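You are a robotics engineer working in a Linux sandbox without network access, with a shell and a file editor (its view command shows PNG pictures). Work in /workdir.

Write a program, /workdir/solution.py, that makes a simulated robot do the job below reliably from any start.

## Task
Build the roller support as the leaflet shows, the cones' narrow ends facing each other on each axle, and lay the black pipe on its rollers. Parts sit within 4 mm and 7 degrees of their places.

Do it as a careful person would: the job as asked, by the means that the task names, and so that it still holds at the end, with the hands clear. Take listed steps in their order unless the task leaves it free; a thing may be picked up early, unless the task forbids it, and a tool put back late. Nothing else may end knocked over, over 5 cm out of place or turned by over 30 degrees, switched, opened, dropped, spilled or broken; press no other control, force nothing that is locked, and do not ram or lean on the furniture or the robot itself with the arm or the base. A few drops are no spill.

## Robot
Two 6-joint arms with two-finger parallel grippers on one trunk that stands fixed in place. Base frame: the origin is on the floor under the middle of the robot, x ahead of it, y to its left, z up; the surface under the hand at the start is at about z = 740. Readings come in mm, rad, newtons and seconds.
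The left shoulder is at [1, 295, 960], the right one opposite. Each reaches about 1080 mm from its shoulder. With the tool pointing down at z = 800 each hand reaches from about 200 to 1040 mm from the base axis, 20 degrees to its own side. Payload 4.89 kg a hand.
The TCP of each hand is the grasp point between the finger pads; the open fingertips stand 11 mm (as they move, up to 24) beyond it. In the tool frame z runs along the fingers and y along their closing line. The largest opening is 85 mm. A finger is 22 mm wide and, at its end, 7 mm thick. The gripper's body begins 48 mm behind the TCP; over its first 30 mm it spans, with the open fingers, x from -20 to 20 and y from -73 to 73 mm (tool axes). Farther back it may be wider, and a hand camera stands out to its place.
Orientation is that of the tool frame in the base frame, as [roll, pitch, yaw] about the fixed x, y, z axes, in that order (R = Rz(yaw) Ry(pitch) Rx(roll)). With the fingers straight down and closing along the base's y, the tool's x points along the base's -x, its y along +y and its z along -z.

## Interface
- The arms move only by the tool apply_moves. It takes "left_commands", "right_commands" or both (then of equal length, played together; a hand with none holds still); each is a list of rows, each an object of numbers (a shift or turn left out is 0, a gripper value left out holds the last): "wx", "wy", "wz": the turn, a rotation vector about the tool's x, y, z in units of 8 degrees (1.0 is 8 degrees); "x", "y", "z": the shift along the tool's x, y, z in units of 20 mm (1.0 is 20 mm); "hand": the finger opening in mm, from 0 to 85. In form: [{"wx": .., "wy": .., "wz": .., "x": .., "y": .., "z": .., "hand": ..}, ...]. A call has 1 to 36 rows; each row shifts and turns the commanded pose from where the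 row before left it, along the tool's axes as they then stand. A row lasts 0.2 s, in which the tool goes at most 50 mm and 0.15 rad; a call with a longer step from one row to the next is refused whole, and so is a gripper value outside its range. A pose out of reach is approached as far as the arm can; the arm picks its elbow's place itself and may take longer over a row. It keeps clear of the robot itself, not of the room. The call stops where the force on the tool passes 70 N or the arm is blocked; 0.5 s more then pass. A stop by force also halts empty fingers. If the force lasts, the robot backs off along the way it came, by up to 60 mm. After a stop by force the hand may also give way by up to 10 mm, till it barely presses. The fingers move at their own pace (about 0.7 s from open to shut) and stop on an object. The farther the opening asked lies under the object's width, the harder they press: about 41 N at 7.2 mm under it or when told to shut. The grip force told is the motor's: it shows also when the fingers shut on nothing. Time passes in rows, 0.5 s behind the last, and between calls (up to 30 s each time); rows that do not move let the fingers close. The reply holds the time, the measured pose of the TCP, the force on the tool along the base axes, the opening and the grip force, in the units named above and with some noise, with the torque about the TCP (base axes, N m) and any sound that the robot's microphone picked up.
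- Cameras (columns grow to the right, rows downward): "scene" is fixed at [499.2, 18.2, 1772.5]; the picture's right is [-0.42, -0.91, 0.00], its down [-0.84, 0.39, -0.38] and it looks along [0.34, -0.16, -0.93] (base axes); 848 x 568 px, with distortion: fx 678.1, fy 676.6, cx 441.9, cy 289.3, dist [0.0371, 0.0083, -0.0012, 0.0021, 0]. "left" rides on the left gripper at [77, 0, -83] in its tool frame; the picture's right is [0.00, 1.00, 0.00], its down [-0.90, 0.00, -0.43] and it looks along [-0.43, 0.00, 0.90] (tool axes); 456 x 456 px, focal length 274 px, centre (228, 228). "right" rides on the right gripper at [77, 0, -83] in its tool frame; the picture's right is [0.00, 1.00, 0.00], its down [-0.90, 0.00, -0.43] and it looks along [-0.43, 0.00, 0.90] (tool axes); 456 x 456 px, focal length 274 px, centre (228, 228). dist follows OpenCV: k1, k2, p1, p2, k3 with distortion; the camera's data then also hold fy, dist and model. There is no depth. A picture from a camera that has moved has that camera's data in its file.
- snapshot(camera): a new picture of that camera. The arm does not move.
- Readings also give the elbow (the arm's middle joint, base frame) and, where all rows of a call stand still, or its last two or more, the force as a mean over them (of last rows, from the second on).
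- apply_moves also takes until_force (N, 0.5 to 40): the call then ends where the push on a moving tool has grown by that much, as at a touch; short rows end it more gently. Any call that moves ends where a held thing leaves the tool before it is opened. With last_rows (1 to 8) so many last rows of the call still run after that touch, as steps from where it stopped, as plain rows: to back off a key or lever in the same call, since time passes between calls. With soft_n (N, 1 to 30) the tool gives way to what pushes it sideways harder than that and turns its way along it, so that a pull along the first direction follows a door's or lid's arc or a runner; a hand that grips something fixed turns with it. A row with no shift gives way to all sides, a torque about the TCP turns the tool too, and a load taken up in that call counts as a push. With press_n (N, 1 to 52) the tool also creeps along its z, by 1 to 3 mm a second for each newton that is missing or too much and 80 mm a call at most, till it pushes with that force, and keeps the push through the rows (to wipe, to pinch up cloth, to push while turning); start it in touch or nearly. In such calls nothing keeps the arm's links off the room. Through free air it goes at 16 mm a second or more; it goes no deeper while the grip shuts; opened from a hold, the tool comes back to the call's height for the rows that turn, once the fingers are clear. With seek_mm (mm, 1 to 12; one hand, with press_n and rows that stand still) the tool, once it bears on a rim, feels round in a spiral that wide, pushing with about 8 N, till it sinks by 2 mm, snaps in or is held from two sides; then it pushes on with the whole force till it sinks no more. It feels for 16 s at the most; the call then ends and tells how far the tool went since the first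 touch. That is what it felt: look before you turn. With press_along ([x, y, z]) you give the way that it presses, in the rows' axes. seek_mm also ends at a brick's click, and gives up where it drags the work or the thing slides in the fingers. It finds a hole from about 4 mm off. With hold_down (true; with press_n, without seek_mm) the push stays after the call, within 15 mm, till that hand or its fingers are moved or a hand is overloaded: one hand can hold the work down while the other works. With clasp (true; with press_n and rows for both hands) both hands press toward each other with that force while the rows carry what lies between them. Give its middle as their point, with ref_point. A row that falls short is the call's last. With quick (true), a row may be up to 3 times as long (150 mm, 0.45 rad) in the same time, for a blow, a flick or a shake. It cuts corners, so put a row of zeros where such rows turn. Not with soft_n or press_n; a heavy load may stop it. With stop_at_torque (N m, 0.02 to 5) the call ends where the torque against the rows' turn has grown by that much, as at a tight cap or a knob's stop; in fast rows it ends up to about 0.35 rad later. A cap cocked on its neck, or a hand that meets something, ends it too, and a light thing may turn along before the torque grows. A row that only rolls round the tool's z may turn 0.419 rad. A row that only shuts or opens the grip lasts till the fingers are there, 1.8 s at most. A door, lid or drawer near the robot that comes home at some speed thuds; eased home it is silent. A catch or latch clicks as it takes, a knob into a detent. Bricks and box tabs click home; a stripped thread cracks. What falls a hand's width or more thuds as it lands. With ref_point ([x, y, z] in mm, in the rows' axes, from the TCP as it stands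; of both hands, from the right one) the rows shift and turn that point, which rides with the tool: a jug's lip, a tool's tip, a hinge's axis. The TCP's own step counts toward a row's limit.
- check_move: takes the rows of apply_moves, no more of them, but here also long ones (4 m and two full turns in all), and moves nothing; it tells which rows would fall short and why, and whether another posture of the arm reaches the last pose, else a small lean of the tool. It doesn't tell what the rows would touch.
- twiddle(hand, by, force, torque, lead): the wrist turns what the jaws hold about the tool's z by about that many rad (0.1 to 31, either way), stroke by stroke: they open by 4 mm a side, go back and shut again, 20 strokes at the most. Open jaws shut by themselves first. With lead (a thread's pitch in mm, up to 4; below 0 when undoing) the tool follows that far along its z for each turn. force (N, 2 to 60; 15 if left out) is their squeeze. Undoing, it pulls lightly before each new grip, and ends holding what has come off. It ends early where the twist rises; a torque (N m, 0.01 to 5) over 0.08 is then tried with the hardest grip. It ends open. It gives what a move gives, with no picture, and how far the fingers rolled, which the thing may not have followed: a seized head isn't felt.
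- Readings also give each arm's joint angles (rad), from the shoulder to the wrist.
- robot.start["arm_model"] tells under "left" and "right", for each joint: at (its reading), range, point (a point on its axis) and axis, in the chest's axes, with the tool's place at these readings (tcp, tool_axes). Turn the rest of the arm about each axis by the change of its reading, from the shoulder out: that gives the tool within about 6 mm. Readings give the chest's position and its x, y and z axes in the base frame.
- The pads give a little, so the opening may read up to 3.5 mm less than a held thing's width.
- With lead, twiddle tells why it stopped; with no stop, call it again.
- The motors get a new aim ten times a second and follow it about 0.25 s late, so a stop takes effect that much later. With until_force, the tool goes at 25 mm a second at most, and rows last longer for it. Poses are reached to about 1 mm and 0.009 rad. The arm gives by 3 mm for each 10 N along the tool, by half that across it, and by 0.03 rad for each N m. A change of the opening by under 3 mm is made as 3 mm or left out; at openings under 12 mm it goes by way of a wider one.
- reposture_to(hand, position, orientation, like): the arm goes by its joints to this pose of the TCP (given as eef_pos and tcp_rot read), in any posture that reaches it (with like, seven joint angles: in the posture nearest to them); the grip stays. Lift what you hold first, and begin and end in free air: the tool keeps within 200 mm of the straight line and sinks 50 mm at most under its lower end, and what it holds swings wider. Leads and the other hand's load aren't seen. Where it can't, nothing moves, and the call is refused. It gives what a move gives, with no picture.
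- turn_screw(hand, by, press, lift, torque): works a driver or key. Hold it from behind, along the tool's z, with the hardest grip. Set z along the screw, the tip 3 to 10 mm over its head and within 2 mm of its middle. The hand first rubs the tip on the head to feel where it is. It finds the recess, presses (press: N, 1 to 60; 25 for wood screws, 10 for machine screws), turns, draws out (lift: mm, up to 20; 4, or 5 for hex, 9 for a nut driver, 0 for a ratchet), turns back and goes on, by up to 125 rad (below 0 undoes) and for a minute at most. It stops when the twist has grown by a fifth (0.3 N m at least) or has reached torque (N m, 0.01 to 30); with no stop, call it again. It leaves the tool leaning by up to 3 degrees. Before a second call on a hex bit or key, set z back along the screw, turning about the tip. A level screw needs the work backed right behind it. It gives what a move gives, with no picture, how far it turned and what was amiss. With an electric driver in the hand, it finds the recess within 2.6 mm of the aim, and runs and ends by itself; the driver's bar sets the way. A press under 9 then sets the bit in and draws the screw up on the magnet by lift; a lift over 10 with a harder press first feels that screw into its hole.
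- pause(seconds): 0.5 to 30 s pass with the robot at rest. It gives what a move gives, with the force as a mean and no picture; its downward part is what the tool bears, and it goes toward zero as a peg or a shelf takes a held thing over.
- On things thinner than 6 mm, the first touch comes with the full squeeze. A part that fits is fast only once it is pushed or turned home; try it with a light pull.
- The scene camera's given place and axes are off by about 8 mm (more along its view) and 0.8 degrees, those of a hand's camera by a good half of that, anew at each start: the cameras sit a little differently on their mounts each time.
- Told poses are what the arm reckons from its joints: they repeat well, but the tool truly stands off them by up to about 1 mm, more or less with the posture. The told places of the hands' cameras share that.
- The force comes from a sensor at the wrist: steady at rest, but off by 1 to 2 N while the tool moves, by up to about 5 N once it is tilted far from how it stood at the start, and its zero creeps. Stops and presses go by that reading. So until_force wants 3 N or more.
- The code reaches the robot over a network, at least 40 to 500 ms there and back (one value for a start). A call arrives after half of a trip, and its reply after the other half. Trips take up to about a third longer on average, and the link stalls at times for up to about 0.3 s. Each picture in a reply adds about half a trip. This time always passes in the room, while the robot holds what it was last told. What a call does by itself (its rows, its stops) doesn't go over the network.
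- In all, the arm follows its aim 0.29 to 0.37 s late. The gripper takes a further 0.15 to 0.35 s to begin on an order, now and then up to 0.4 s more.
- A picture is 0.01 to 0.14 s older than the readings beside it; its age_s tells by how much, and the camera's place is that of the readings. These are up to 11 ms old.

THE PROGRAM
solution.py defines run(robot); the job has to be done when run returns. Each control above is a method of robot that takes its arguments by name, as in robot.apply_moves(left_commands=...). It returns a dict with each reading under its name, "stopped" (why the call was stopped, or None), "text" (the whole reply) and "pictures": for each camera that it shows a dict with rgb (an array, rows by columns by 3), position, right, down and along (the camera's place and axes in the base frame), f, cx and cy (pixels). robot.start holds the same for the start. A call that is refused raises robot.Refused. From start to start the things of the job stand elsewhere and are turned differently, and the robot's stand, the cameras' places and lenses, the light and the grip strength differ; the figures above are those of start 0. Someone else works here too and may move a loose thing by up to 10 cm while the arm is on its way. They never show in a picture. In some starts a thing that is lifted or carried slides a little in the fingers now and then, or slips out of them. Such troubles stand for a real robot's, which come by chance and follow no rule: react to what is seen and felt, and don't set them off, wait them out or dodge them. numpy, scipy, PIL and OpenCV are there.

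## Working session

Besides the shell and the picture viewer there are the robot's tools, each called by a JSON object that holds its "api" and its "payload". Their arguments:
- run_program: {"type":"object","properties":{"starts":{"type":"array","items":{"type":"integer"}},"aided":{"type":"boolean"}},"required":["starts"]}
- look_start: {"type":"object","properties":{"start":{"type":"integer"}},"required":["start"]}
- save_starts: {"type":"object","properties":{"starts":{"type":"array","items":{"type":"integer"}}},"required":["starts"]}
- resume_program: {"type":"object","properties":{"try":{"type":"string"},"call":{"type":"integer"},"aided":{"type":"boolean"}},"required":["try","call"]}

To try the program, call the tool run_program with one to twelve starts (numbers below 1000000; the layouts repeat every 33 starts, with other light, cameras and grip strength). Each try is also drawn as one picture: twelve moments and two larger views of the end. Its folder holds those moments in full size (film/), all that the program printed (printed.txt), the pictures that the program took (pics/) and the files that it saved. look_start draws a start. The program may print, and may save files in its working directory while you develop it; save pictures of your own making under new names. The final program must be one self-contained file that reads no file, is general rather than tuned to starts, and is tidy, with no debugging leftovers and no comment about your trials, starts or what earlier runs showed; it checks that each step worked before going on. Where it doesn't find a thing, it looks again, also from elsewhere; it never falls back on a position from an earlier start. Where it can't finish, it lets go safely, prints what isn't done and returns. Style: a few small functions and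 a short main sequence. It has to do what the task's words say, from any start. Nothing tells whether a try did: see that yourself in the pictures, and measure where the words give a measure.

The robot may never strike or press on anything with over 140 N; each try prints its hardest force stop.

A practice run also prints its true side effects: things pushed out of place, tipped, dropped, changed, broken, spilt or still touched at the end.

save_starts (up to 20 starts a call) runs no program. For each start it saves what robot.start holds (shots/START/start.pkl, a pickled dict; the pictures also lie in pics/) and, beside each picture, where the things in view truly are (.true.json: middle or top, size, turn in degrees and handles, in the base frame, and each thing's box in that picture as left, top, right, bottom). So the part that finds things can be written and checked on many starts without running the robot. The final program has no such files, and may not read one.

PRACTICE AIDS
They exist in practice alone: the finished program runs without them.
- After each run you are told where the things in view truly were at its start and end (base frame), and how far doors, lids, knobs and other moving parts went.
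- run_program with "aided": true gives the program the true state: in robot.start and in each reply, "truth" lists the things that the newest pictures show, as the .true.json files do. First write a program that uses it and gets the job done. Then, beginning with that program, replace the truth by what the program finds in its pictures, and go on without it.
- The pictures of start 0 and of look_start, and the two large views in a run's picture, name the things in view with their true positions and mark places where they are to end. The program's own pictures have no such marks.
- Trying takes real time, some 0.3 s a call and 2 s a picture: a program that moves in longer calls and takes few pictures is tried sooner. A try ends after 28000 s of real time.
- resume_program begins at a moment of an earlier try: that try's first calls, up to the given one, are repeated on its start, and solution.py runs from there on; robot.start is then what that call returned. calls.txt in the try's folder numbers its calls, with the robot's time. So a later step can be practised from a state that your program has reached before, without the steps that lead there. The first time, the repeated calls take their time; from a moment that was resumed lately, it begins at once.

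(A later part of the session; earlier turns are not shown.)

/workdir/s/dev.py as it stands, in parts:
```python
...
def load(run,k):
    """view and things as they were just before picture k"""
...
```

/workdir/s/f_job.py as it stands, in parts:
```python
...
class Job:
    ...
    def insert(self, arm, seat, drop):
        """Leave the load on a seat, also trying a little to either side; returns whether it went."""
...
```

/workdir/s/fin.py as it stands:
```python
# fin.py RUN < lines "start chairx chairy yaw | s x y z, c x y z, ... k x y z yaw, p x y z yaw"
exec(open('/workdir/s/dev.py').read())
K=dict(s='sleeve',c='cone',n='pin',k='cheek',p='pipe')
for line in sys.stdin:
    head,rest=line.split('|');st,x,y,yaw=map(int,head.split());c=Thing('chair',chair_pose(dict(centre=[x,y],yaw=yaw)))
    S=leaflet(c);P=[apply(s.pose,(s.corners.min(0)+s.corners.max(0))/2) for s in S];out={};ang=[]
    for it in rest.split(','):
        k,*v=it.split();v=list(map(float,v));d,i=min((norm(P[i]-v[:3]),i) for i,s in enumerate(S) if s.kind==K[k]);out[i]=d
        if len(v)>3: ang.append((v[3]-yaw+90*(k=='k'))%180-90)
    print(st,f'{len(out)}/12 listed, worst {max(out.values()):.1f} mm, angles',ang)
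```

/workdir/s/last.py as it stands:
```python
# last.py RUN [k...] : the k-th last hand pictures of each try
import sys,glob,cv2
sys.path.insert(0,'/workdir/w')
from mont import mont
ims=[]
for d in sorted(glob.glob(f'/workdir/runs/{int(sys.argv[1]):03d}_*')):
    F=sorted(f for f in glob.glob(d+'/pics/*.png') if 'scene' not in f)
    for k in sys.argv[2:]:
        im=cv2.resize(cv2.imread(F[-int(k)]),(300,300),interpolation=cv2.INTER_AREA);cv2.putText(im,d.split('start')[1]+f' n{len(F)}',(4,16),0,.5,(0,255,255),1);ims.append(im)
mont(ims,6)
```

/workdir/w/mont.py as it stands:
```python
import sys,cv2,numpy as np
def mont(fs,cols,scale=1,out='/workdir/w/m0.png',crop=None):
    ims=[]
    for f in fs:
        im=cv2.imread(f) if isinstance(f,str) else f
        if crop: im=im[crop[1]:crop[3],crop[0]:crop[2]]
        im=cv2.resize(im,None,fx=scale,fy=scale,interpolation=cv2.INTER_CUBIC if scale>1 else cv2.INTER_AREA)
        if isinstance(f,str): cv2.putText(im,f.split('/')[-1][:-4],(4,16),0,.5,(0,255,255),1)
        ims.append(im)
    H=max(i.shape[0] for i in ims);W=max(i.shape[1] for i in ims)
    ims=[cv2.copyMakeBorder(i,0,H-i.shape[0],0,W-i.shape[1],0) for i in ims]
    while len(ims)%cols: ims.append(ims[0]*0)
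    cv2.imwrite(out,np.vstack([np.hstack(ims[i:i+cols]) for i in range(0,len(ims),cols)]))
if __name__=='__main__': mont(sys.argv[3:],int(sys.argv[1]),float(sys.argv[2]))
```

View /workdir/w/m0.png

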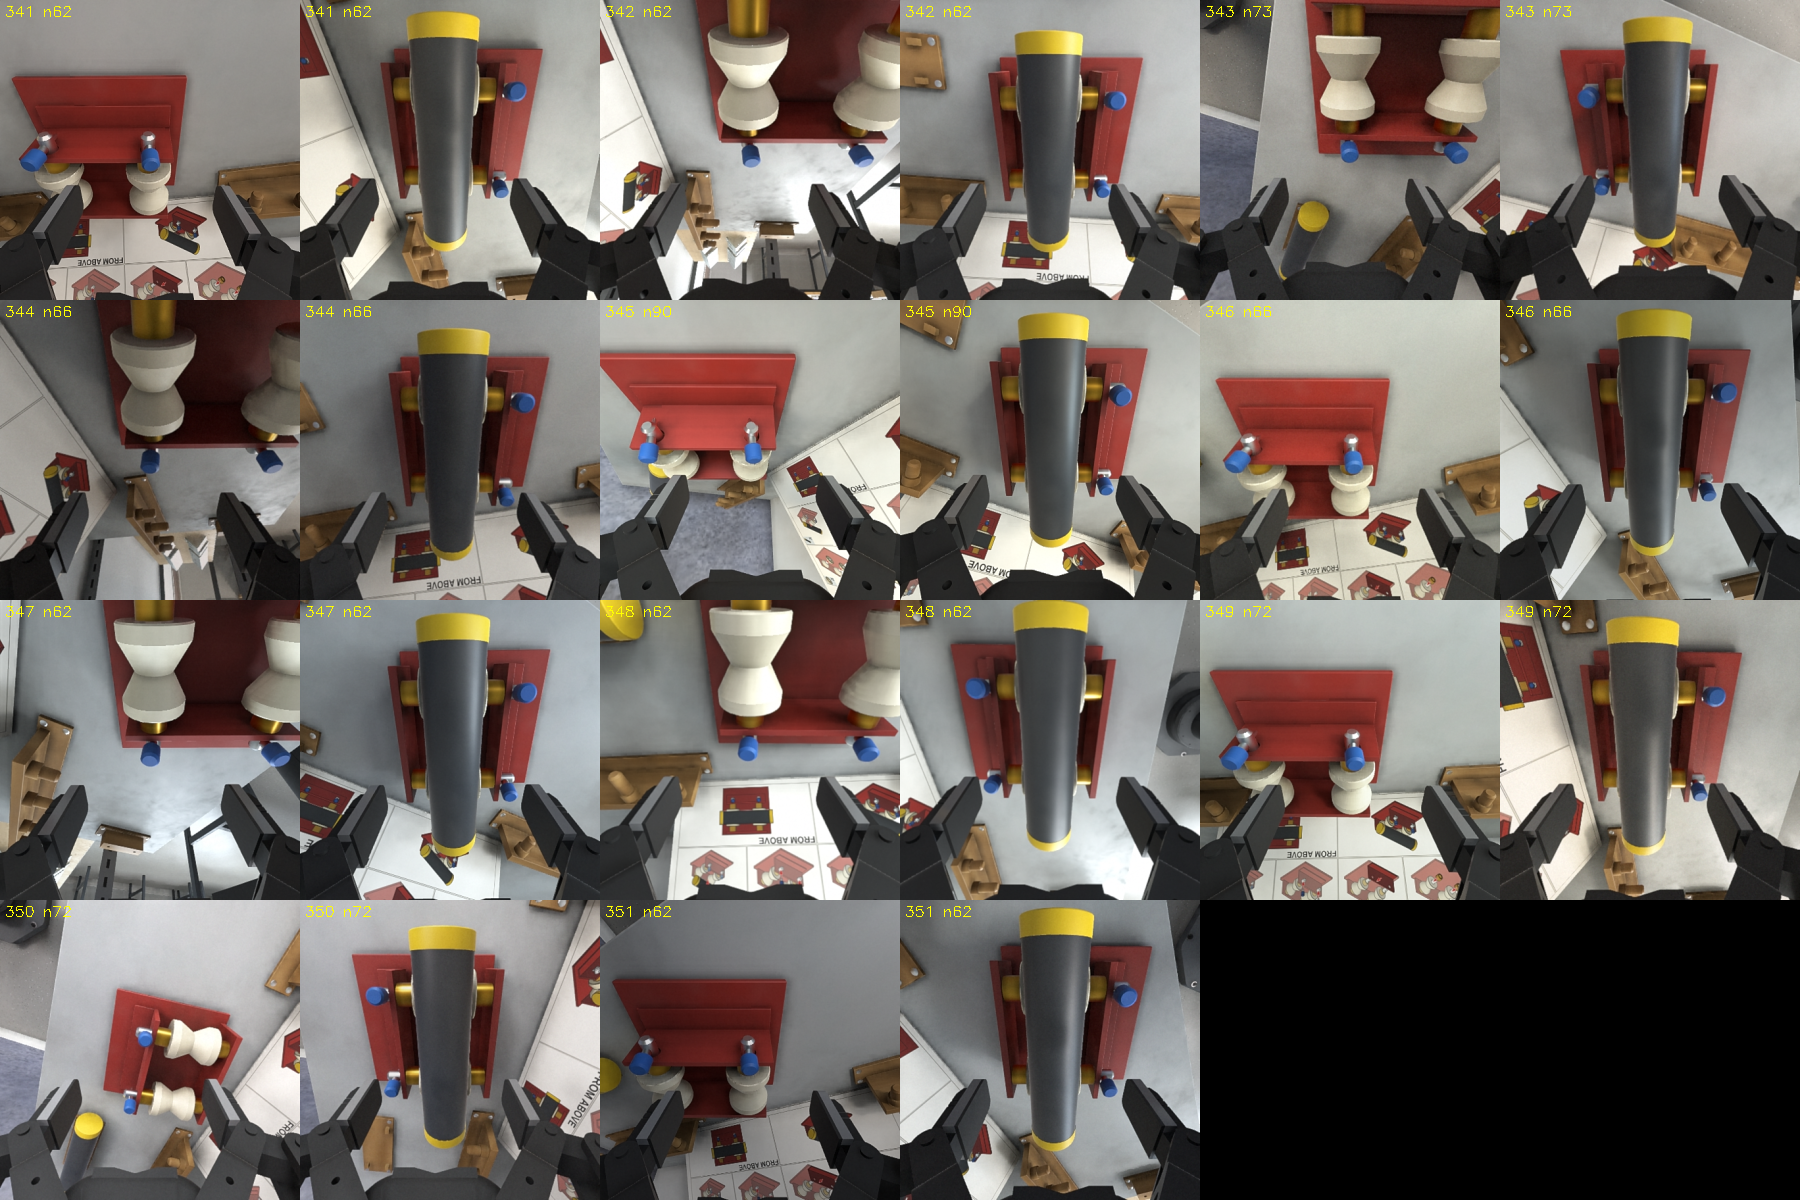

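{"api": "run_program", "payload": {"starts": [352,353,354,355,356,357,358,359,360,361,362]}}

```text
start 352: the program ran to its end; ended at 1094 s after 399 calls; force stops 0; side effects: none; picture: runs/042_start352/film.png
truly, at the start (base frame, mm): roller chair middle [829.0, -191.0, 774.0], turned -178.0 degrees; spacer sleeve middle [938.0, 197.0, 794.0], turned -90.0 degrees; cone roller middle [931.0, 135.0, 794.0], turned -90.0 degrees; cone roller middle [931.0, 55.0, 794.0], turned -90.0 degrees; spacer sleeve middle [938.0, -7.0, 794.0], turned -90.0 degrees; linch pin middle [740.0, 200.0, 774.0], turned -90.0 degrees; spacer sleeve middle [938.0, -373.0, 794.0], turned -90.0 degrees; cone roller middle [931.0, -435.0, 794.0], turned -90.0 degrees; cone roller middle [931.0, -515.0, 794.0], turned -90.0 degrees; spacer sleeve middle [938.0, -577.0, 794.0], turned -90.0 degrees; linch pin middle [800.0, 200.0, 774.0], turned -90.0 degrees; front cheek middle [742.0, -10.0, 769.0], turned -88.0 degrees; heating pipe middle [766.0, -460.0, 770.0], turned -180.0 degrees
truly, at the end (base frame, mm): roller chair middle [829.0, -191.0, 774.0], turned -178.0 degrees; spacer sleeve middle [879.0, -176.0, 794.0], turned -178.0 degrees; cone roller middle [880.0, -200.0, 794.0], turned 2.0 degrees; cone roller middle [780.0, -204.0, 794.0], turned 2.0 degrees; spacer sleeve middle [882.0, -254.0, 794.0], turned -178.0 degrees; linch pin middle [778.0, -158.0, 802.0], turned -43.0 degrees; spacer sleeve middle [782.0, -258.0, 794.0], turned -178.0 degrees; cone roller middle [781.0, -234.0, 794.0], turned -178.0 degrees; cone roller middle [881.0, -230.0, 794.0], turned -178.0 degrees; spacer sleeve middle [779.0, -180.0, 794.0], turned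 -178.0 degrees; linch pin middle [877.0, -154.0, 802.0], turned -58.0 degrees; front cheek middle [828.0, -152.0, 779.0], turned -178.0 degrees; heating pipe middle [831.0, -217.0, 835.0], turned -86.0 degrees

start 353: the program ran to its end; ended at 835 s after 281 calls; force stops 0; side effects: none; picture: runs/042_start353/film.png
truly, at the start (base frame, mm): roller chair middle [727.0, -141.0, 774.0], turned 90.0 degrees; spacer sleeve middle [888.0, 297.0, 794.0], turned -90.0 degrees; cone roller middle [881.0, 235.0, 794.0], turned -90.0 degrees; cone roller middle [881.0, 155.0, 794.0], turned -90.0 degrees; spacer sleeve middle [888.0, 93.0, 794.0], turned -90.0 degrees; linch pin middle [690.0, 300.0, 774.0], turned -90.0 degrees; spacer sleeve middle [888.0, -273.0, 794.0], turned -90.0 degrees; cone roller middle [881.0, -335.0, 794.0], turned -90.0 degrees; cone roller middle [881.0, -415.0, 794.0], turned -90.0 degrees; spacer sleeve middle [888.0, -477.0, 794.0], turned -90.0 degrees; linch pin middle [750.0, 300.0, 774.0], turned -90.0 degrees; front cheek middle [774.0, 149.0, 769.0], turned -95.0 degrees; heating pipe middle [716.0, -360.0, 770.0], turned -180.0 degrees
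truly, at the end (base frame, mm): roller chair middle [727.0, -141.0, 774.0], turned 90.0 degrees; spacer sleeve middle [740.0, -191.0, 794.0], turned -90.0 degrees; cone roller middle [716.0, -191.0, 794.0], turned -90.0 degrees; cone roller middle [716.0, -91.0, 794.0], turned -90.0 degrees; spacer sleeve middle [662.0, -191.0, 794.0], turned 90.0 degrees; linch pin middle [762.0, -90.0, 802.0], turned -90.0 degrees; spacer sleeve middle [662.0, -91.0, 794.0], turned 90.0 degrees; cone roller middle [686.0, -91.0, 794.0], turned 90.0 degrees; cone roller middle [686.0, -191.0, 794.0], turned 90.0 degrees; spacer sleeve middle [740.0, -91.0, 794.0], turned 90.0 degrees; linch pin middle [762.0, -190.0, 802.0], turned -90.0 degrees; front cheek middle [766.0, -140.0, 779.0], turned 90.0 degrees; heating pipe middle [701.0, -140.0, 835.0], turned 0.0 degrees

start 354: the program ran to its end; ended at 914 s after 301 calls; force stops 0; side effects: none; picture: runs/042_start354/film.png
truly, at the start (base frame, mm): roller chair middle [869.0, -165.0, 774.0], turned 10.0 degrees; spacer sleeve middle [938.0, 197.0, 794.0], turned -90.0 degrees; cone roller middle [931.0, 135.0, 794.0], turned -90.0 degrees; cone roller middle [931.0, 55.0, 794.0], turned -90.0 degrees; spacer sleeve middle [938.0, -7.0, 794.0], turned -90.0 degrees; linch pin middle [740.0, 200.0, 774.0], turned -90.0 degrees; spacer sleeve middle [938.0, -373.0, 794.0], turned -90.0 degrees; cone roller middle [931.0, -435.0, 794.0], turned -90.0 degrees; cone roller middle [931.0, -515.0, 794.0], turned -90.0 degrees; spacer sleeve middle [938.0, -577.0, 794.0], turned -90.0 degrees; linch pin middle [800.0, 200.0, 774.0], turned -90.0 degrees; front cheek middle [757.0, 117.0, 769.0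], turned 174.0 degrees; heating pipe middle [766.0, -460.0, 770.0], turned -180.0 degrees
truly, at the end (base frame, mm): roller chair middle [869.0, -165.0, 774.0], turned 10.0 degrees; spacer sleeve middle [822.0, -187.0, 794.0], turned 10.0 degrees; cone roller middle [818.0, -163.0, 794.0], turned -170.0 degrees; cone roller middle [917.0, -146.0, 794.0], turned -170.0 degrees; spacer sleeve middle [809.0, -110.0, 794.0], turned 10.0 degrees; linch pin middle [925.0, -191.0, 802.0], turned -51.0 degrees; spacer sleeve middle [908.0, -93.0, 794.0], turned 10.0 degrees; cone roller middle [912.0, -116.0, 794.0], turned 10.0 degrees; cone roller middle [813.0, -133.0, 794.0], turned 10.0 degrees; spacer sleeve middle [921.0, -170.0, 794.0], turned 10.0 degrees; linch pin middle [826.0, -208.0, 802.0], turned 145.0 degrees; front cheek middle [877.0, -204.0, 779.0], turned 10.0 degrees; heating pipe middle [866.0, -140.0, 835.0], turned -84.0 degrees

start 355: the program ran to its end; ended at 699 s after 253 calls; force stops 0; side effects: none; picture: runs/042_start355/film.png
truly, at the start (base frame, mm): roller chair middle [748.0, -241.0, 774.0], turned -103.0 degrees; spacer sleeve middle [888.0, 147.0, 794.0], turned -90.0 degrees; cone roller middle [881.0, 85.0, 794.0], turned -90.0 degrees; cone roller middle [881.0, 5.0, 794.0], turned -90.0 degrees; spacer sleeve middle [888.0, -57.0, 794.0], turned -90.0 degrees; linch pin middle [690.0, 150.0, 774.0], turned -90.0 degrees; spacer sleeve middle [888.0, -423.0, 794.0], turned -90.0 degrees; cone roller middle [881.0, -485.0, 794.0], turned -90.0 degrees; cone roller middle [881.0, -565.0, 794.0], turned -90.0 degrees; spacer sleeve middle [888.0, -627.0, 794.0], turned -90.0 degrees;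 linch pin middle [750.0, 150.0, 774.0], turned -90.0 degrees; front cheek middle [798.0, 87.0, 769.0], turned 90.0 degrees; heating pipe middle [716.0, -510.0, 770.0], turned -180.0 degrees
truly, at the end (base frame, mm): roller chair middle [748.0, -241.0, 774.0], turned -103.0 degrees; spacer sleeve middle [747.0, -190.0, 794.0], turned -103.0 degrees; cone roller middle [770.0, -195.0, 794.0], turned 77.0 degrees; cone roller middle [747.0, -293.0, 794.0], turned 77.0 degrees; spacer sleeve middle [823.0, -208.0, 794.0], turned -103.0 degrees; linch pin middle [702.0, -282.0, 802.0], turned -134.0 degrees; spacer sleeve middle [799.0, -305.0, 794.0], turned -103.0 degrees; cone roller middle [776.0, -300.0, 794.0], turned -103.0 degrees; cone roller middle [799.0, -202.0, 794.0], turned -103.0 degrees; spacer sleeve middle [724.0, -287.0, 794.0], turned -103.0 degrees; linch pin middle [726.0, -184.0, 802.0], turned 91.0 degrees; front cheek middle [710.0, -232.0, 779.0], turned -103.0 degrees; heating pipe middle [773.0, -247.0, 835.0], turned -14.0 degrees

start 356: the program ran to its end; ended at 811 s after 278 calls; force stops 0; side effects: none; picture: runs/042_start356/film.png
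truly, at the start (base frame, mm): roller chair middle [831.0, -121.0, 774.0], turned -2.0 degrees; spacer sleeve middle [888.0, 297.0, 794.0], turned -90.0 degrees; cone roller middle [881.0, 235.0, 794.0], turned -90.0 degrees; cone roller middle [881.0, 155.0, 794.0], turned -90.0 degrees; spacer sleeve middle [888.0, 93.0, 794.0], turned -90.0 degrees; linch pin middle [690.0, 300.0, 774.0], turned -90.0 degrees; spacer sleeve middle [888.0, -273.0, 794.0], turned -90.0 degrees; cone roller middle [881.0, -335.0, 794.0], turned -90.0 degrees; cone roller middle [881.0, -415.0, 794.0], turned -90.0 degrees; spacer sleeve middle [888.0, -477.0, 794.0], turned -90.0 degrees; linch pin middle [750.0, 300.0, 774.0], turned -90.0 degrees; front cheek middle [672.0, -142.0, 769.0], turned 72.0 degrees; heating pipe middle [716.0, -360.0, 770.0], turned -180.0 degrees
truly, at the end (base frame, mm): roller chair middle [831.0, -121.0, 774.0], turned -2.0 degrees; spacer sleeve middle [780.0, -132.0, 794.0], turned -2.0 degrees; cone roller middle [781.0, -108.0, 794.0], turned 178.0 degrees; cone roller middle [881.0, -112.0, 794.0], turned 178.0 degrees; spacer sleeve middle [783.0, -54.0, 794.0], turned -2.0 degrees; linch pin middle [879.0, -157.0, 802.0], turned -47.0 degrees; spacer sleeve middle [883.0, -57.0, 794.0], turned -2.0 degrees; cone roller middle [882.0, -81.0, 794.0], turned -2.0 degrees; cone roller middle [782.0, -78.0, 794.0], turned -2.0 degrees; spacer sleeve middle [880.0, -135.0, 794.0], turned -2.0 degrees; linch pin middle [779.0, -154.0, 802.0], turned 178.0 degrees; front cheek middle [828.0, -160.0, 779.0], turned -2.0 degrees; heating pipe middle [832.0, -95.0, 835.0], turned -92.0 degrees

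start 357: the program ran to its end; ended at 989 s after 333 calls; force stops 0; side effects: none; picture: runs/042_start357/film.png
truly, at the start (base frame, mm): roller chair middle [753.0, -175.0, 774.0], turned 29.0 degrees; spacer sleeve middle [888.0, 247.0, 794.0], turned -90.0 degrees; cone roller middle [881.0, 185.0, 794.0], turned -90.0 degrees; cone roller middle [881.0, 105.0, 794.0], turned -90.0 degrees; spacer sleeve middle [888.0, 43.0, 794.0], turned -90.0 degrees; linch pin middle [690.0, 250.0, 774.0], turned -90.0 degrees; spacer sleeve middle [888.0, -323.0, 794.0], turned -90.0 degrees; cone roller middle [881.0, -385.0, 794.0], turned -90.0 degrees; cone roller middle [881.0, -465.0, 794.0], turned -90.0 degrees; spacer sleeve middle [888.0, -527.0, 794.0], turned -90.0 degrees; linch pin middle [750.0, 250.0, 774.0], turned -90.0 degrees; front cheek middle [730.0, 53.0, 769.0], turned 78.0 degrees; heating pipe middle [716.0, -410.0, 770.0], turned -180.0 degrees
truly, at the end (base frame, mm): roller chair middle [753.0, -175.0, 774.0], turned 29.0 degrees; spacer sleeve middle [716.0, -210.0, 794.0], turned 29.0 degrees; cone roller middle [704.0, -189.0, 794.0], turned -151.0 degrees; cone roller middle [792.0, -142.0, 794.0], turned -151.0 degrees; spacer sleeve middle [678.0, -142.0, 794.0], turned 29.0 degrees; linch pin middle [815.0, -182.0, 802.0], turned 163.0 degrees; spacer sleeve middle [766.0, -94.0, 794.0], turned 29.0 degrees; cone roller middle [778.0, -115.0, 794.0], turned 29.0 degrees; cone roller middle [690.0, -163.0, 794.0], turned 29.0 degrees; spacer sleeve middle [803.0, -163.0, 794.0], turned 29.0 degrees; linch pin middle [727.0, -229.0, 802.0], turned -151.0 degrees; front cheek middle [771.0, -210.0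, 779.0], turned 29.0 degrees; heating pipe middle [741.0, -152.0, 835.0], turned -61.0 degrees

start 358: the program ran to its end; ended at 676 s after 251 calls; force stops 0; side effects: none; picture: runs/042_start358/film.png
truly, at the start (base frame, mm): roller chair middle [842.0, -171.0, 774.0], turned -164.0 degrees; spacer sleeve middle [938.0, 197.0, 794.0], turned -90.0 degrees; cone roller middle [931.0, 135.0, 794.0], turned -90.0 degrees; cone roller middle [931.0, 55.0, 794.0], turned -90.0 degrees; spacer sleeve middle [938.0, -7.0, 794.0], turned -90.0 degrees; linch pin middle [740.0, 200.0, 774.0], turned -90.0 degrees; spacer sleeve middle [938.0, -373.0, 794.0], turned -90.0 degrees; cone roller middle [931.0, -435.0, 794.0], turned -90.0 degrees; cone roller middle [931.0, -515.0, 794.0], turned -90.0 degrees; spacer sleeve middle [938.0, -577.0, 794.0], turned -90.0 degrees; linch pin middle [800.0, 200.0, 774.0], turned -90.0 degrees; front cheek middle [818.0, 38.0, 769.0], turned -97.0 degrees; heating pipe middle [766.0, -460.0, 770.0], turned -180.0 degrees
truly, at the end (base frame, mm): roller chair middle [842.0, -171.0, 774.0], turned -164.0 degrees; spacer sleeve middle [886.0, -145.0, 794.0], turned -164.0 degrees; cone roller middle [893.0, -168.0, 794.0], turned 16.0 degrees; cone roller middle [797.0, -195.0, 794.0], turned 16.0 degrees; linch pin middle [785.0, -150.0, 802.0], turned -29.0 degrees; spacer sleeve middle [811.0, -247.0, 794.0], turned -164.0 degrees; cone roller middle [805.0, -224.0, 794.0], turned -164.0 degrees; spacer sleeve middle [790.0, -172.0, 794.0], turned -164.0 degrees; linch pin middle [880.0, -125.0, 802.0], turned -30.0 degrees; front cheek middle [831.0, -133.0, 779.0], turned -164.0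 degrees; heating pipe middle [849.0, -196.0, 835.0], turned -74.0 degrees

start 359: the program ran to its end; ended at 1417 s after 420 calls; force stops 0; side effects: none; picture: runs/042_start359/film.png
truly, at the start (base frame, mm): roller chair middle [771.0, -185.0, 774.0], turned 29.0 degrees; spacer sleeve middle [888.0, 197.0, 794.0], turned -90.0 degrees; cone roller middle [881.0, 135.0, 794.0], turned -90.0 degrees; cone roller middle [881.0, 55.0, 794.0], turned -90.0 degrees; spacer sleeve middle [888.0, -7.0, 794.0], turned -90.0 degrees; linch pin middle [690.0, 200.0, 774.0], turned -90.0 degrees; spacer sleeve middle [888.0, -373.0, 794.0], turned -90.0 degrees; cone roller middle [881.0, -435.0, 794.0], turned -90.0 degrees; cone roller middle [881.0, -515.0, 794.0], turned -90.0 degrees; spacer sleeve middle [888.0, -577.0, 794.0], turned -90.0 degrees; linch pin middle [750.0, 200.0, 774.0], turned -90.0 degrees; front cheek middle [713.0, 14.0, 769.0], turned 175.0 degrees; heating pipe middle [716.0, -460.0, 770.0], turned -180.0 degrees
truly, at the end (base frame, mm): roller chair middle [771.0, -184.0, 774.0], turned 29.0 degrees; spacer sleeve middle [733.0, -220.0, 794.0], turned 29.0 degrees; cone roller middle [721.0, -199.0, 794.0], turned -151.0 degrees; cone roller middle [809.0, -151.0, 794.0], turned -152.0 degrees; spacer sleeve middle [695.0, -151.0, 794.0], turned 29.0 degrees; linch pin middle [831.0, -191.0, 802.0], turned -180.0 degrees; spacer sleeve middle [783.0, -103.0, 794.0], turned 29.0 degrees; cone roller middle [795.0, -124.0, 794.0], turned -151.0 degrees; cone roller middle [707.0, -172.0, 794.0], turned 29.0 degrees; spacer sleeve middle [821.0, -172.0, 794.0], turned 28.0 degrees; linch pin middle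 [743.0, -239.0, 802.0], turned 164.0 degrees; front cheek middle [790.0, -221.0, 780.0], turned 28.0 degrees; heating pipe middle [758.0, -162.0, 835.0], turned -62.0 degrees

start 360: the program ran to its end; ended at 831 s after 304 calls; force stops 0; side effects: none; picture: runs/042_start360/film.png
truly, at the start (base frame, mm): roller chair middle [828.0, -170.0, 774.0], turned -12.0 degrees; spacer sleeve middle [938.0, 197.0, 794.0], turned -90.0 degrees; cone roller middle [931.0, 135.0, 794.0], turned -90.0 degrees; cone roller middle [931.0, 55.0, 794.0], turned -90.0 degrees; spacer sleeve middle [938.0, -7.0, 794.0], turned -90.0 degrees; linch pin middle [740.0, 200.0, 774.0], turned -90.0 degrees; spacer sleeve middle [938.0, -373.0, 794.0], turned -90.0 degrees; cone roller middle [931.0, -435.0, 794.0], turned -90.0 degrees; cone roller middle [931.0, -515.0, 794.0], turned -90.0 degrees; spacer sleeve middle [938.0, -577.0, 794.0], turned -90.0 degrees; linch pin middle [800.0, 200.0, 774.0], turned -90.0 degrees; front cheek middle [755.0, 79.0, 769.0], turned 114.0 degrees; heating pipe middle [766.0, -460.0, 770.0], turned -180.0 degrees
truly, at the end (base frame, mm): roller chair middle [828.0, -170.0, 774.0], turned -12.0 degrees; spacer sleeve middle [776.0, -172.0, 794.0], turned -12.0 degrees; cone roller middle [781.0, -149.0, 794.0], turned 168.0 degrees; cone roller middle [879.0, -169.0, 794.0], turned 168.0 degrees; spacer sleeve middle [792.0, -96.0, 794.0], turned -12.0 degrees; linch pin middle [870.0, -214.0, 802.0], turned 123.0 degrees; spacer sleeve middle [890.0, -116.0, 794.0], turned -12.0 degrees; cone roller middle [885.0, -140.0, 794.0], turned -12.0 degrees; cone roller middle [787.0, -120.0, 794.0],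 turned -12.0 degrees; spacer sleeve middle [874.0, -193.0, 794.0], turned -12.0 degrees; linch pin middle [772.0, -194.0, 802.0], turned 123.0 degrees; front cheek middle [820.0, -208.0, 779.0], turned -12.0 degrees; heating pipe middle [835.0, -145.0, 835.0], turned -97.0 degrees

start 361: the program ran to its end; ended at 786 s after 284 calls; force stops 0; side effects: none; picture: runs/042_start361/film.png
truly, at the start (base frame, mm): roller chair middle [804.0, -217.0, 774.0], turned -98.0 degrees; spacer sleeve middle [888.0, 197.0, 794.0], turned -90.0 degrees; cone roller middle [881.0, 135.0, 794.0], turned -90.0 degrees; cone roller middle [881.0, 55.0, 794.0], turned -90.0 degrees; spacer sleeve middle [888.0, -7.0, 794.0], turned -90.0 degrees; linch pin middle [690.0, 200.0, 774.0], turned -90.0 degrees; spacer sleeve middle [888.0, -373.0, 794.0], turned -90.0 degrees; cone roller middle [881.0, -435.0, 794.0], turned -90.0 degrees; cone roller middle [881.0, -515.0, 794.0], turned -90.0 degrees; spacer sleeve middle [888.0, -577.0, 794.0], turned -90.0 degrees; linch pin middle [750.0, 200.0, 774.0], turned -90.0 degrees; front cheek middle [732.0, 39.0, 769.0], turned -78.0 degrees; heating pipe middle [716.0, -460.0, 770.0], turned -180.0 degrees
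truly, at the end (base frame, mm): roller chair middle [804.0, -217.0, 774.0], turned -98.0 degrees; spacer sleeve middle [798.0, -166.0, 794.0], turned -98.0 degrees; cone roller middle [822.0, -169.0, 794.0], turned 82.0 degrees; cone roller middle [809.0, -268.0, 794.0], turned 82.0 degrees; spacer sleeve middle [875.0, -176.0, 794.0], turned -98.0 degrees; linch pin middle [763.0, -262.0, 802.0], turned 82.0 degrees; spacer sleeve middle [862.0, -275.0, 794.0], turned -98.0 degrees; cone roller middle [838.0, -272.0, 794.0], turned -98.0 degrees; cone roller middle [852.0, -173.0, 794.0], turned -98.0 degrees; spacer sleeve middle [785.0, -265.0, 794.0], turned -98.0 degrees; linch pin middle [777.0, -162.0, 802.0], turned -99.0 degrees; front cheek middle [766.0, -213.0, 779.0], turned -98.0 degrees; heating pipe middle [830.0, -221.0, 835.0], turned -8.0 degrees

start 362: the program ran to its end; ended at 1168 s after 376 calls; force stops 0; side effects: none; picture: runs/042_start362/film.png
truly, at the start (base frame, mm): roller chair middle [798.0, -172.0, 774.0], turned -8.0 degrees; spacer sleeve middle [888.0, 247.0, 794.0], turned -90.0 degrees; cone roller middle [881.0, 185.0, 794.0], turned -90.0 degrees; cone roller middle [881.0, 105.0, 794.0], turned -90.0 degrees; spacer sleeve middle [888.0, 43.0, 794.0], turned -90.0 degrees; linch pin middle [690.0, 250.0, 774.0], turned -90.0 degrees; spacer sleeve middle [888.0, -323.0, 794.0], turned -90.0 degrees; cone roller middle [881.0, -385.0, 794.0], turned -90.0 degrees; cone roller middle [881.0, -465.0, 794.0], turned -90.0 degrees; spacer sleeve middle [888.0, -527.0, 794.0], turned -90.0 degrees; linch pin middle [750.0, 250.0, 774.0], turned -90.0 degrees; front cheek middle [681.0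, 17.0, 769.0], turned -96.0 degrees; heating pipe middle [716.0, -410.0, 770.0], turned -180.0 degrees
truly, at the end (base frame, mm): roller chair middle [798.0, -172.0, 774.0], turned -8.0 degrees; spacer sleeve middle [746.0, -179.0, 794.0], turned -8.0 degrees; cone roller middle [749.0, -155.0, 794.0], turned 172.0 degrees; cone roller middle [849.0, -168.0, 794.0], turned 172.0 degrees; spacer sleeve middle [757.0, -101.0, 794.0], turned -8.0 degrees; linch pin middle [843.0, -213.0, 802.0], turned 127.0 degrees; spacer sleeve middle [856.0, -115.0, 794.0], turned -8.0 degrees; cone roller middle [853.0, -138.0, 794.0], turned -8.0 degrees; cone roller middle [753.0, -125.0, 794.0], turned -8.0 degrees; spacer sleeve middle [845.0, -192.0, 794.0], turned -8.0 degrees; linch pin middle [744.0, -200.0, 802.0], turned 127.0 degrees; front cheek middle [793.0, -211.0, 779.0], turned -8.0 degrees; heating pipe middle [802.0, -147.0, 835.0], turned -97.0 degrees
```

```bash
cd /workdir/s; cmp ../solution.py ../final_v1.py && cmp ../solution.py ../runs/042_start362/solution.py && echo same; python3 fin.py <<'E'
352 829 -191 -178|s 879 -176 794,c 880 -200 794,c 780 -204 794,s 882 -254 794,n 778 -158 802,s 782 -258 794,c 781 -234 794,c 881 -230 794,s 779 -180 794,n 877 -154 802,k 828 -152 779 -178,p 831 -217 835 -86
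353 727 -141 90|s 740 -191 794,c 716 -191 794,c 716 -91 794,s 662 -191 794,n 762 -90 802,s 662 -91 794,c 686 -91 794,c 686 -191 794,s 740 -91 794,n 762 -190 802,k 766 -140 779 90,p 701 -140 835 0
354 869 -165 10|s 822 -187 794,c 818 -163 794,c 917 -146 794,s 809 -110 794,n 925 -191 802,s 908 -93 794,c 912 -116 794,c 813 -133 794,s 921 -170 794,n 826 -208 802,k 877 -204 779 10,p 866 -140 835 -84
355 748 -241 -103|s 747 -190 794,c 770 -195 794,c 747 -293 794,s 823 -208 794,n 702 -282 802,s 799 -305 794,c 776 -300 794,c 799 -202 794,s 724 -287 794,n 726 -184 802,k 710 -232 779 -103,p 773 -247 835 -14
356 831 -121 -2|s 780 -132 794,c 781 -108 794,c 881 -112 794,s 783 -54 794,n 879 -157 802,s 883 -57 794,c 882 -81 794,c 782 -78 794,s 880 -135 794,n 779 -154 802,k 828 -160 779 -2,p 832 -95 835 -92
357 753 -175 29|s 716 -210 794,c 704 -189 794,c 792 -142 794,s 678 -142 794,n 815 -182 802,s 766 -94 794,c 778 -115 794,c 690 -163 794,s 803 -163 794,n 727 -229 802,k 771 -210 779 29,p 741 -152 835 -61
358 842 -171 -164|s 886 -145 794,c 893 -168 794,c 797 -195 794,n 785 -150 802,s 811 -247 794,c 805 -224 794,s 790 -172 794,n 880 -125 802,k 831 -133 779 -164,p 849 -196 835 -74
359 771 -184 29|s 733 -220 794,c 721 -199 794,c 809 -151 794,s 695 -151 794,n 831 -191 802,s 783 -103 794,c 795 -124 794,c 707 -172 794,s 821 -172 794,n 743 -239 802,k 790 -221 780 28,p 758 -162 835 -62
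360 828 -170 -12|s 776 -172 794,c 781 -149 794,c 879 -169 794,s 792 -96 794,n 870 -214 802,s 890 -116 794,c 885 -140 794,c 787 -120 794,s 874 -193 794,n 772 -194 802,k 820 -208 779 -12,p 835 -145 835 -97
361 804 -217 -98|s 798 -166 794,c 822 -169 794,c 809 -268 794,s 875 -176 794,n 763 -262 802,s 862 -275 794,c 838 -272 794,c 852 -173 794,s 785 -265 794,n 777 -162 802,k 766 -213 779 -98,p 830 -221 835 -8
362 798 -172 -8|s 746 -179 794,c 749 -155 794,c 849 -168 794,s 757 -101 794,n 843 -213 802,s 856 -115 794,c 853 -138 794,c 753 -125 794,s 845 -192 794,n 744 -200 802,k 793 -211 779 -8,p 802 -147 835 -97
E
cat ../runs/042_*/printed.txt; python3 last.py 42 5 1
```

```text
same
352 12/12 listed, worst 1.3 mm, angles [0.0, 2.0]
353 12/12 listed, worst 1.6 mm, angles [0.0, 0.0]
354 12/12 listed, worst 1.9 mm, angles [0.0, -4.0]
355 12/12 listed, worst 1.6 mm, angles [0.0, -1.0]
356 12/12 listed, worst 2.0 mm, angles [0.0, 0.0]
357 12/12 listed, worst 1.8 mm, angles [0.0, 0.0]
358 10/12 listed, worst 1.5 mm, angles [0.0, 0.0]
359 12/12 listed, worst 3.0 mm, angles [-1.0, -1.0]
360 12/12 listed, worst 1.8 mm, angles [0.0, 5.0]
361 12/12 listed, worst 1.9 mm, angles [0.0, 0.0]
362 12/12 listed, worst 1.7 mm, angles [0.0, 1.0]
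```

View /workdir/w/m0.png

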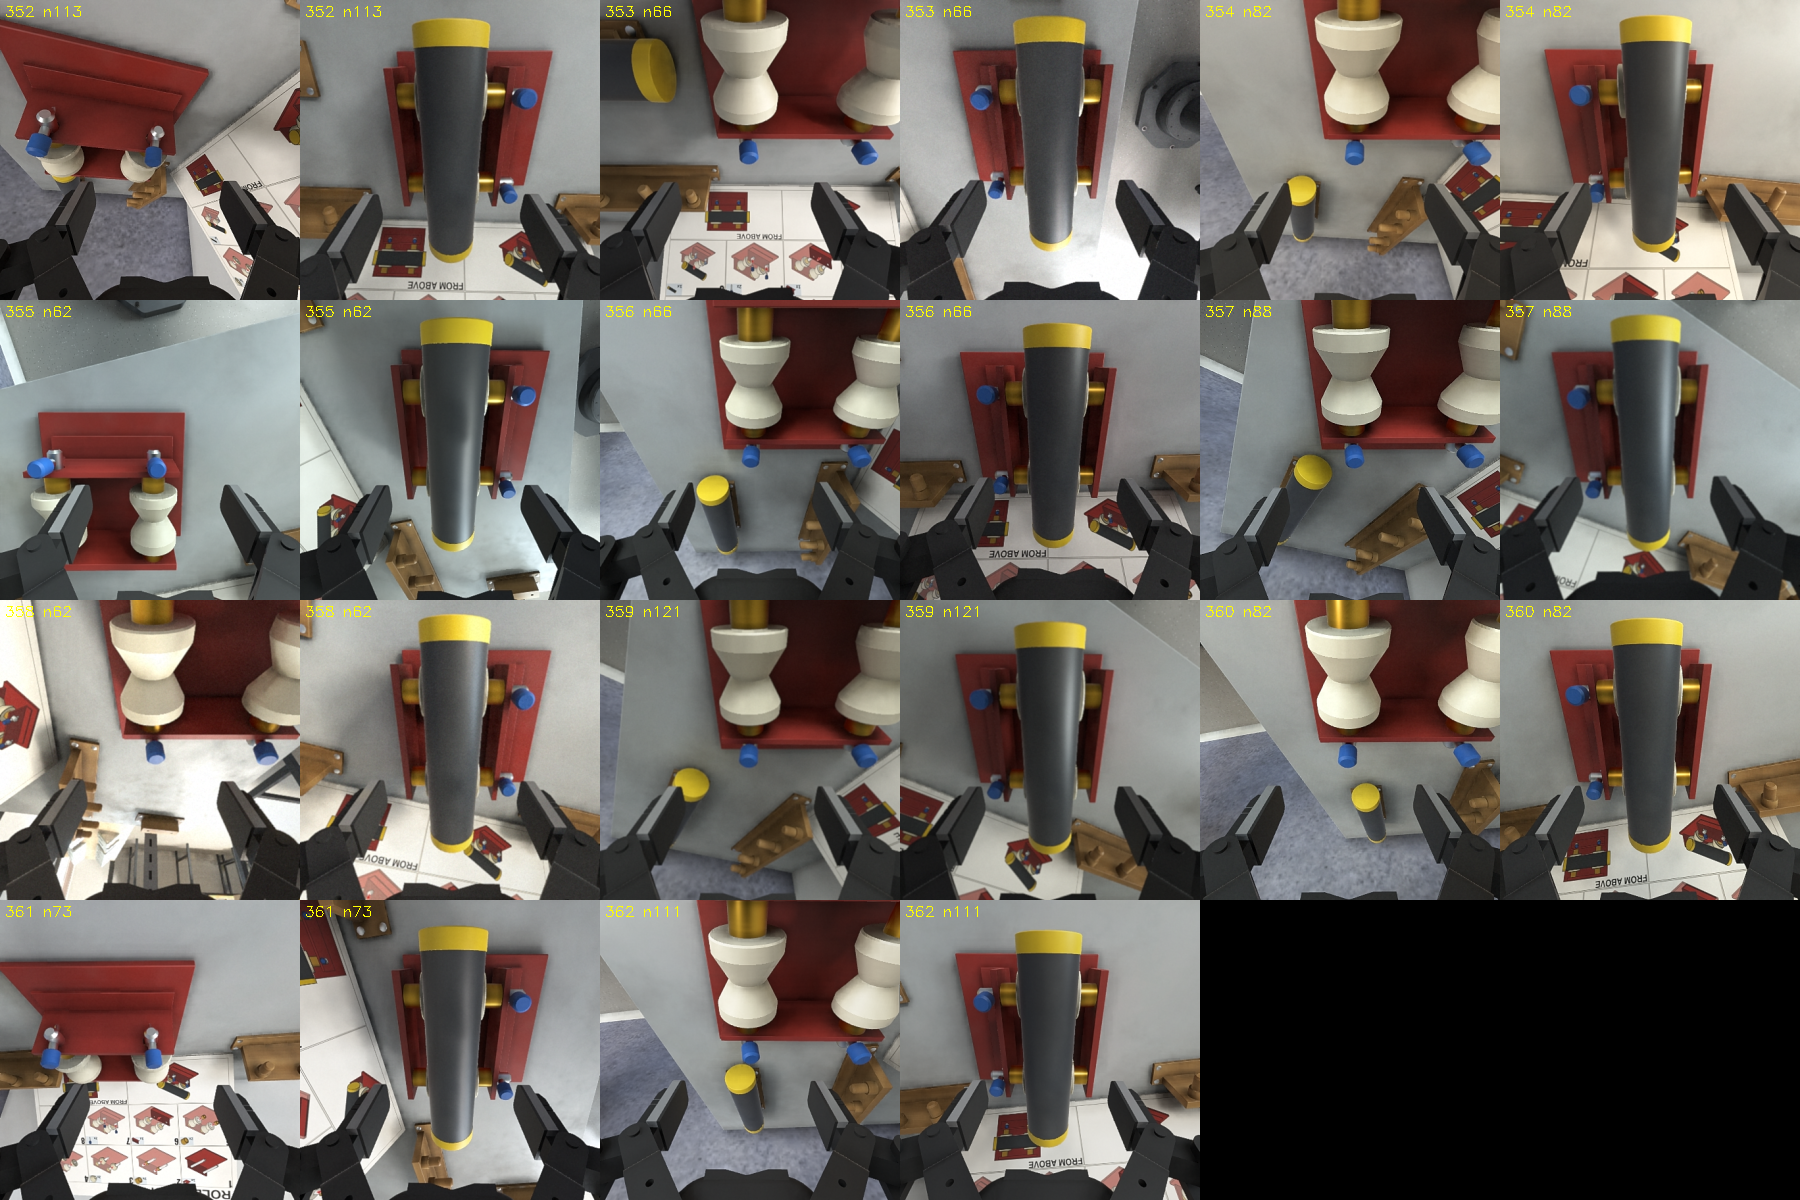

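```bash
cd /workdir/s; cat > ev.py <<'E'
import sys,glob,cv2,json,numpy as np
sys.path.insert(0,'/workdir/w')
from mont import mont
ims=[]
for st in sys.argv[1:]:
    d=glob.glob(f'/workdir/runs/04[0-2]_start{st}')[0];F=sorted(f for f in glob.glob(d+'/pics/*.png') if 'scene' not in f)
    z=np.array([json.load(open(f[:-3]+'json'))['position'][2] for f in F]);hi=z>1035
    starts=[];k=14
    while k<len(F)-4:
        if hi[k] and hi[k+1] and z[k+2:k+5].max()<z[k:k+2].min() and z[k+2:k+5].min()>960: starts.append(k);k+=5
        else: k+=1
    print(st,len(F),starts)
    ev=[k for k in starts if k-5 not in starts]
    for k in ev:
        for j in (k-1,k+3,k+8):
            if j<len(F):
                im=cv2.resize(cv2.imread(F[j]),(200,200),interpolation=cv2.INTER_AREA);cv2.putText(im,f'{st}:{j}',(2,12),0,.45,(0,255,255),1);ims.append(im)
mont(ims,9)
E
python3 ev.py 333 334 337 343 345 349 350 352 354 357 359 360 361 362
```

```text
333 77 [55]
334 104 [36, 60, 74, 79]
337 83 [30, 35, 57, 62]
343 73 [47]
345 90 [72]
349 72 [59]
350 72 [58, 63]
352 113 [27, 45, 50, 80, 91]
354 82 [22, 44]
357 88 [23, 62]
359 121 [23, 38, 49, 54, 64, 69, 99]
360 82 [20, 39]
361 73 [55]
362 111 [22, 27, 58, 63, 69, 74, 80, 85, 90]
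```

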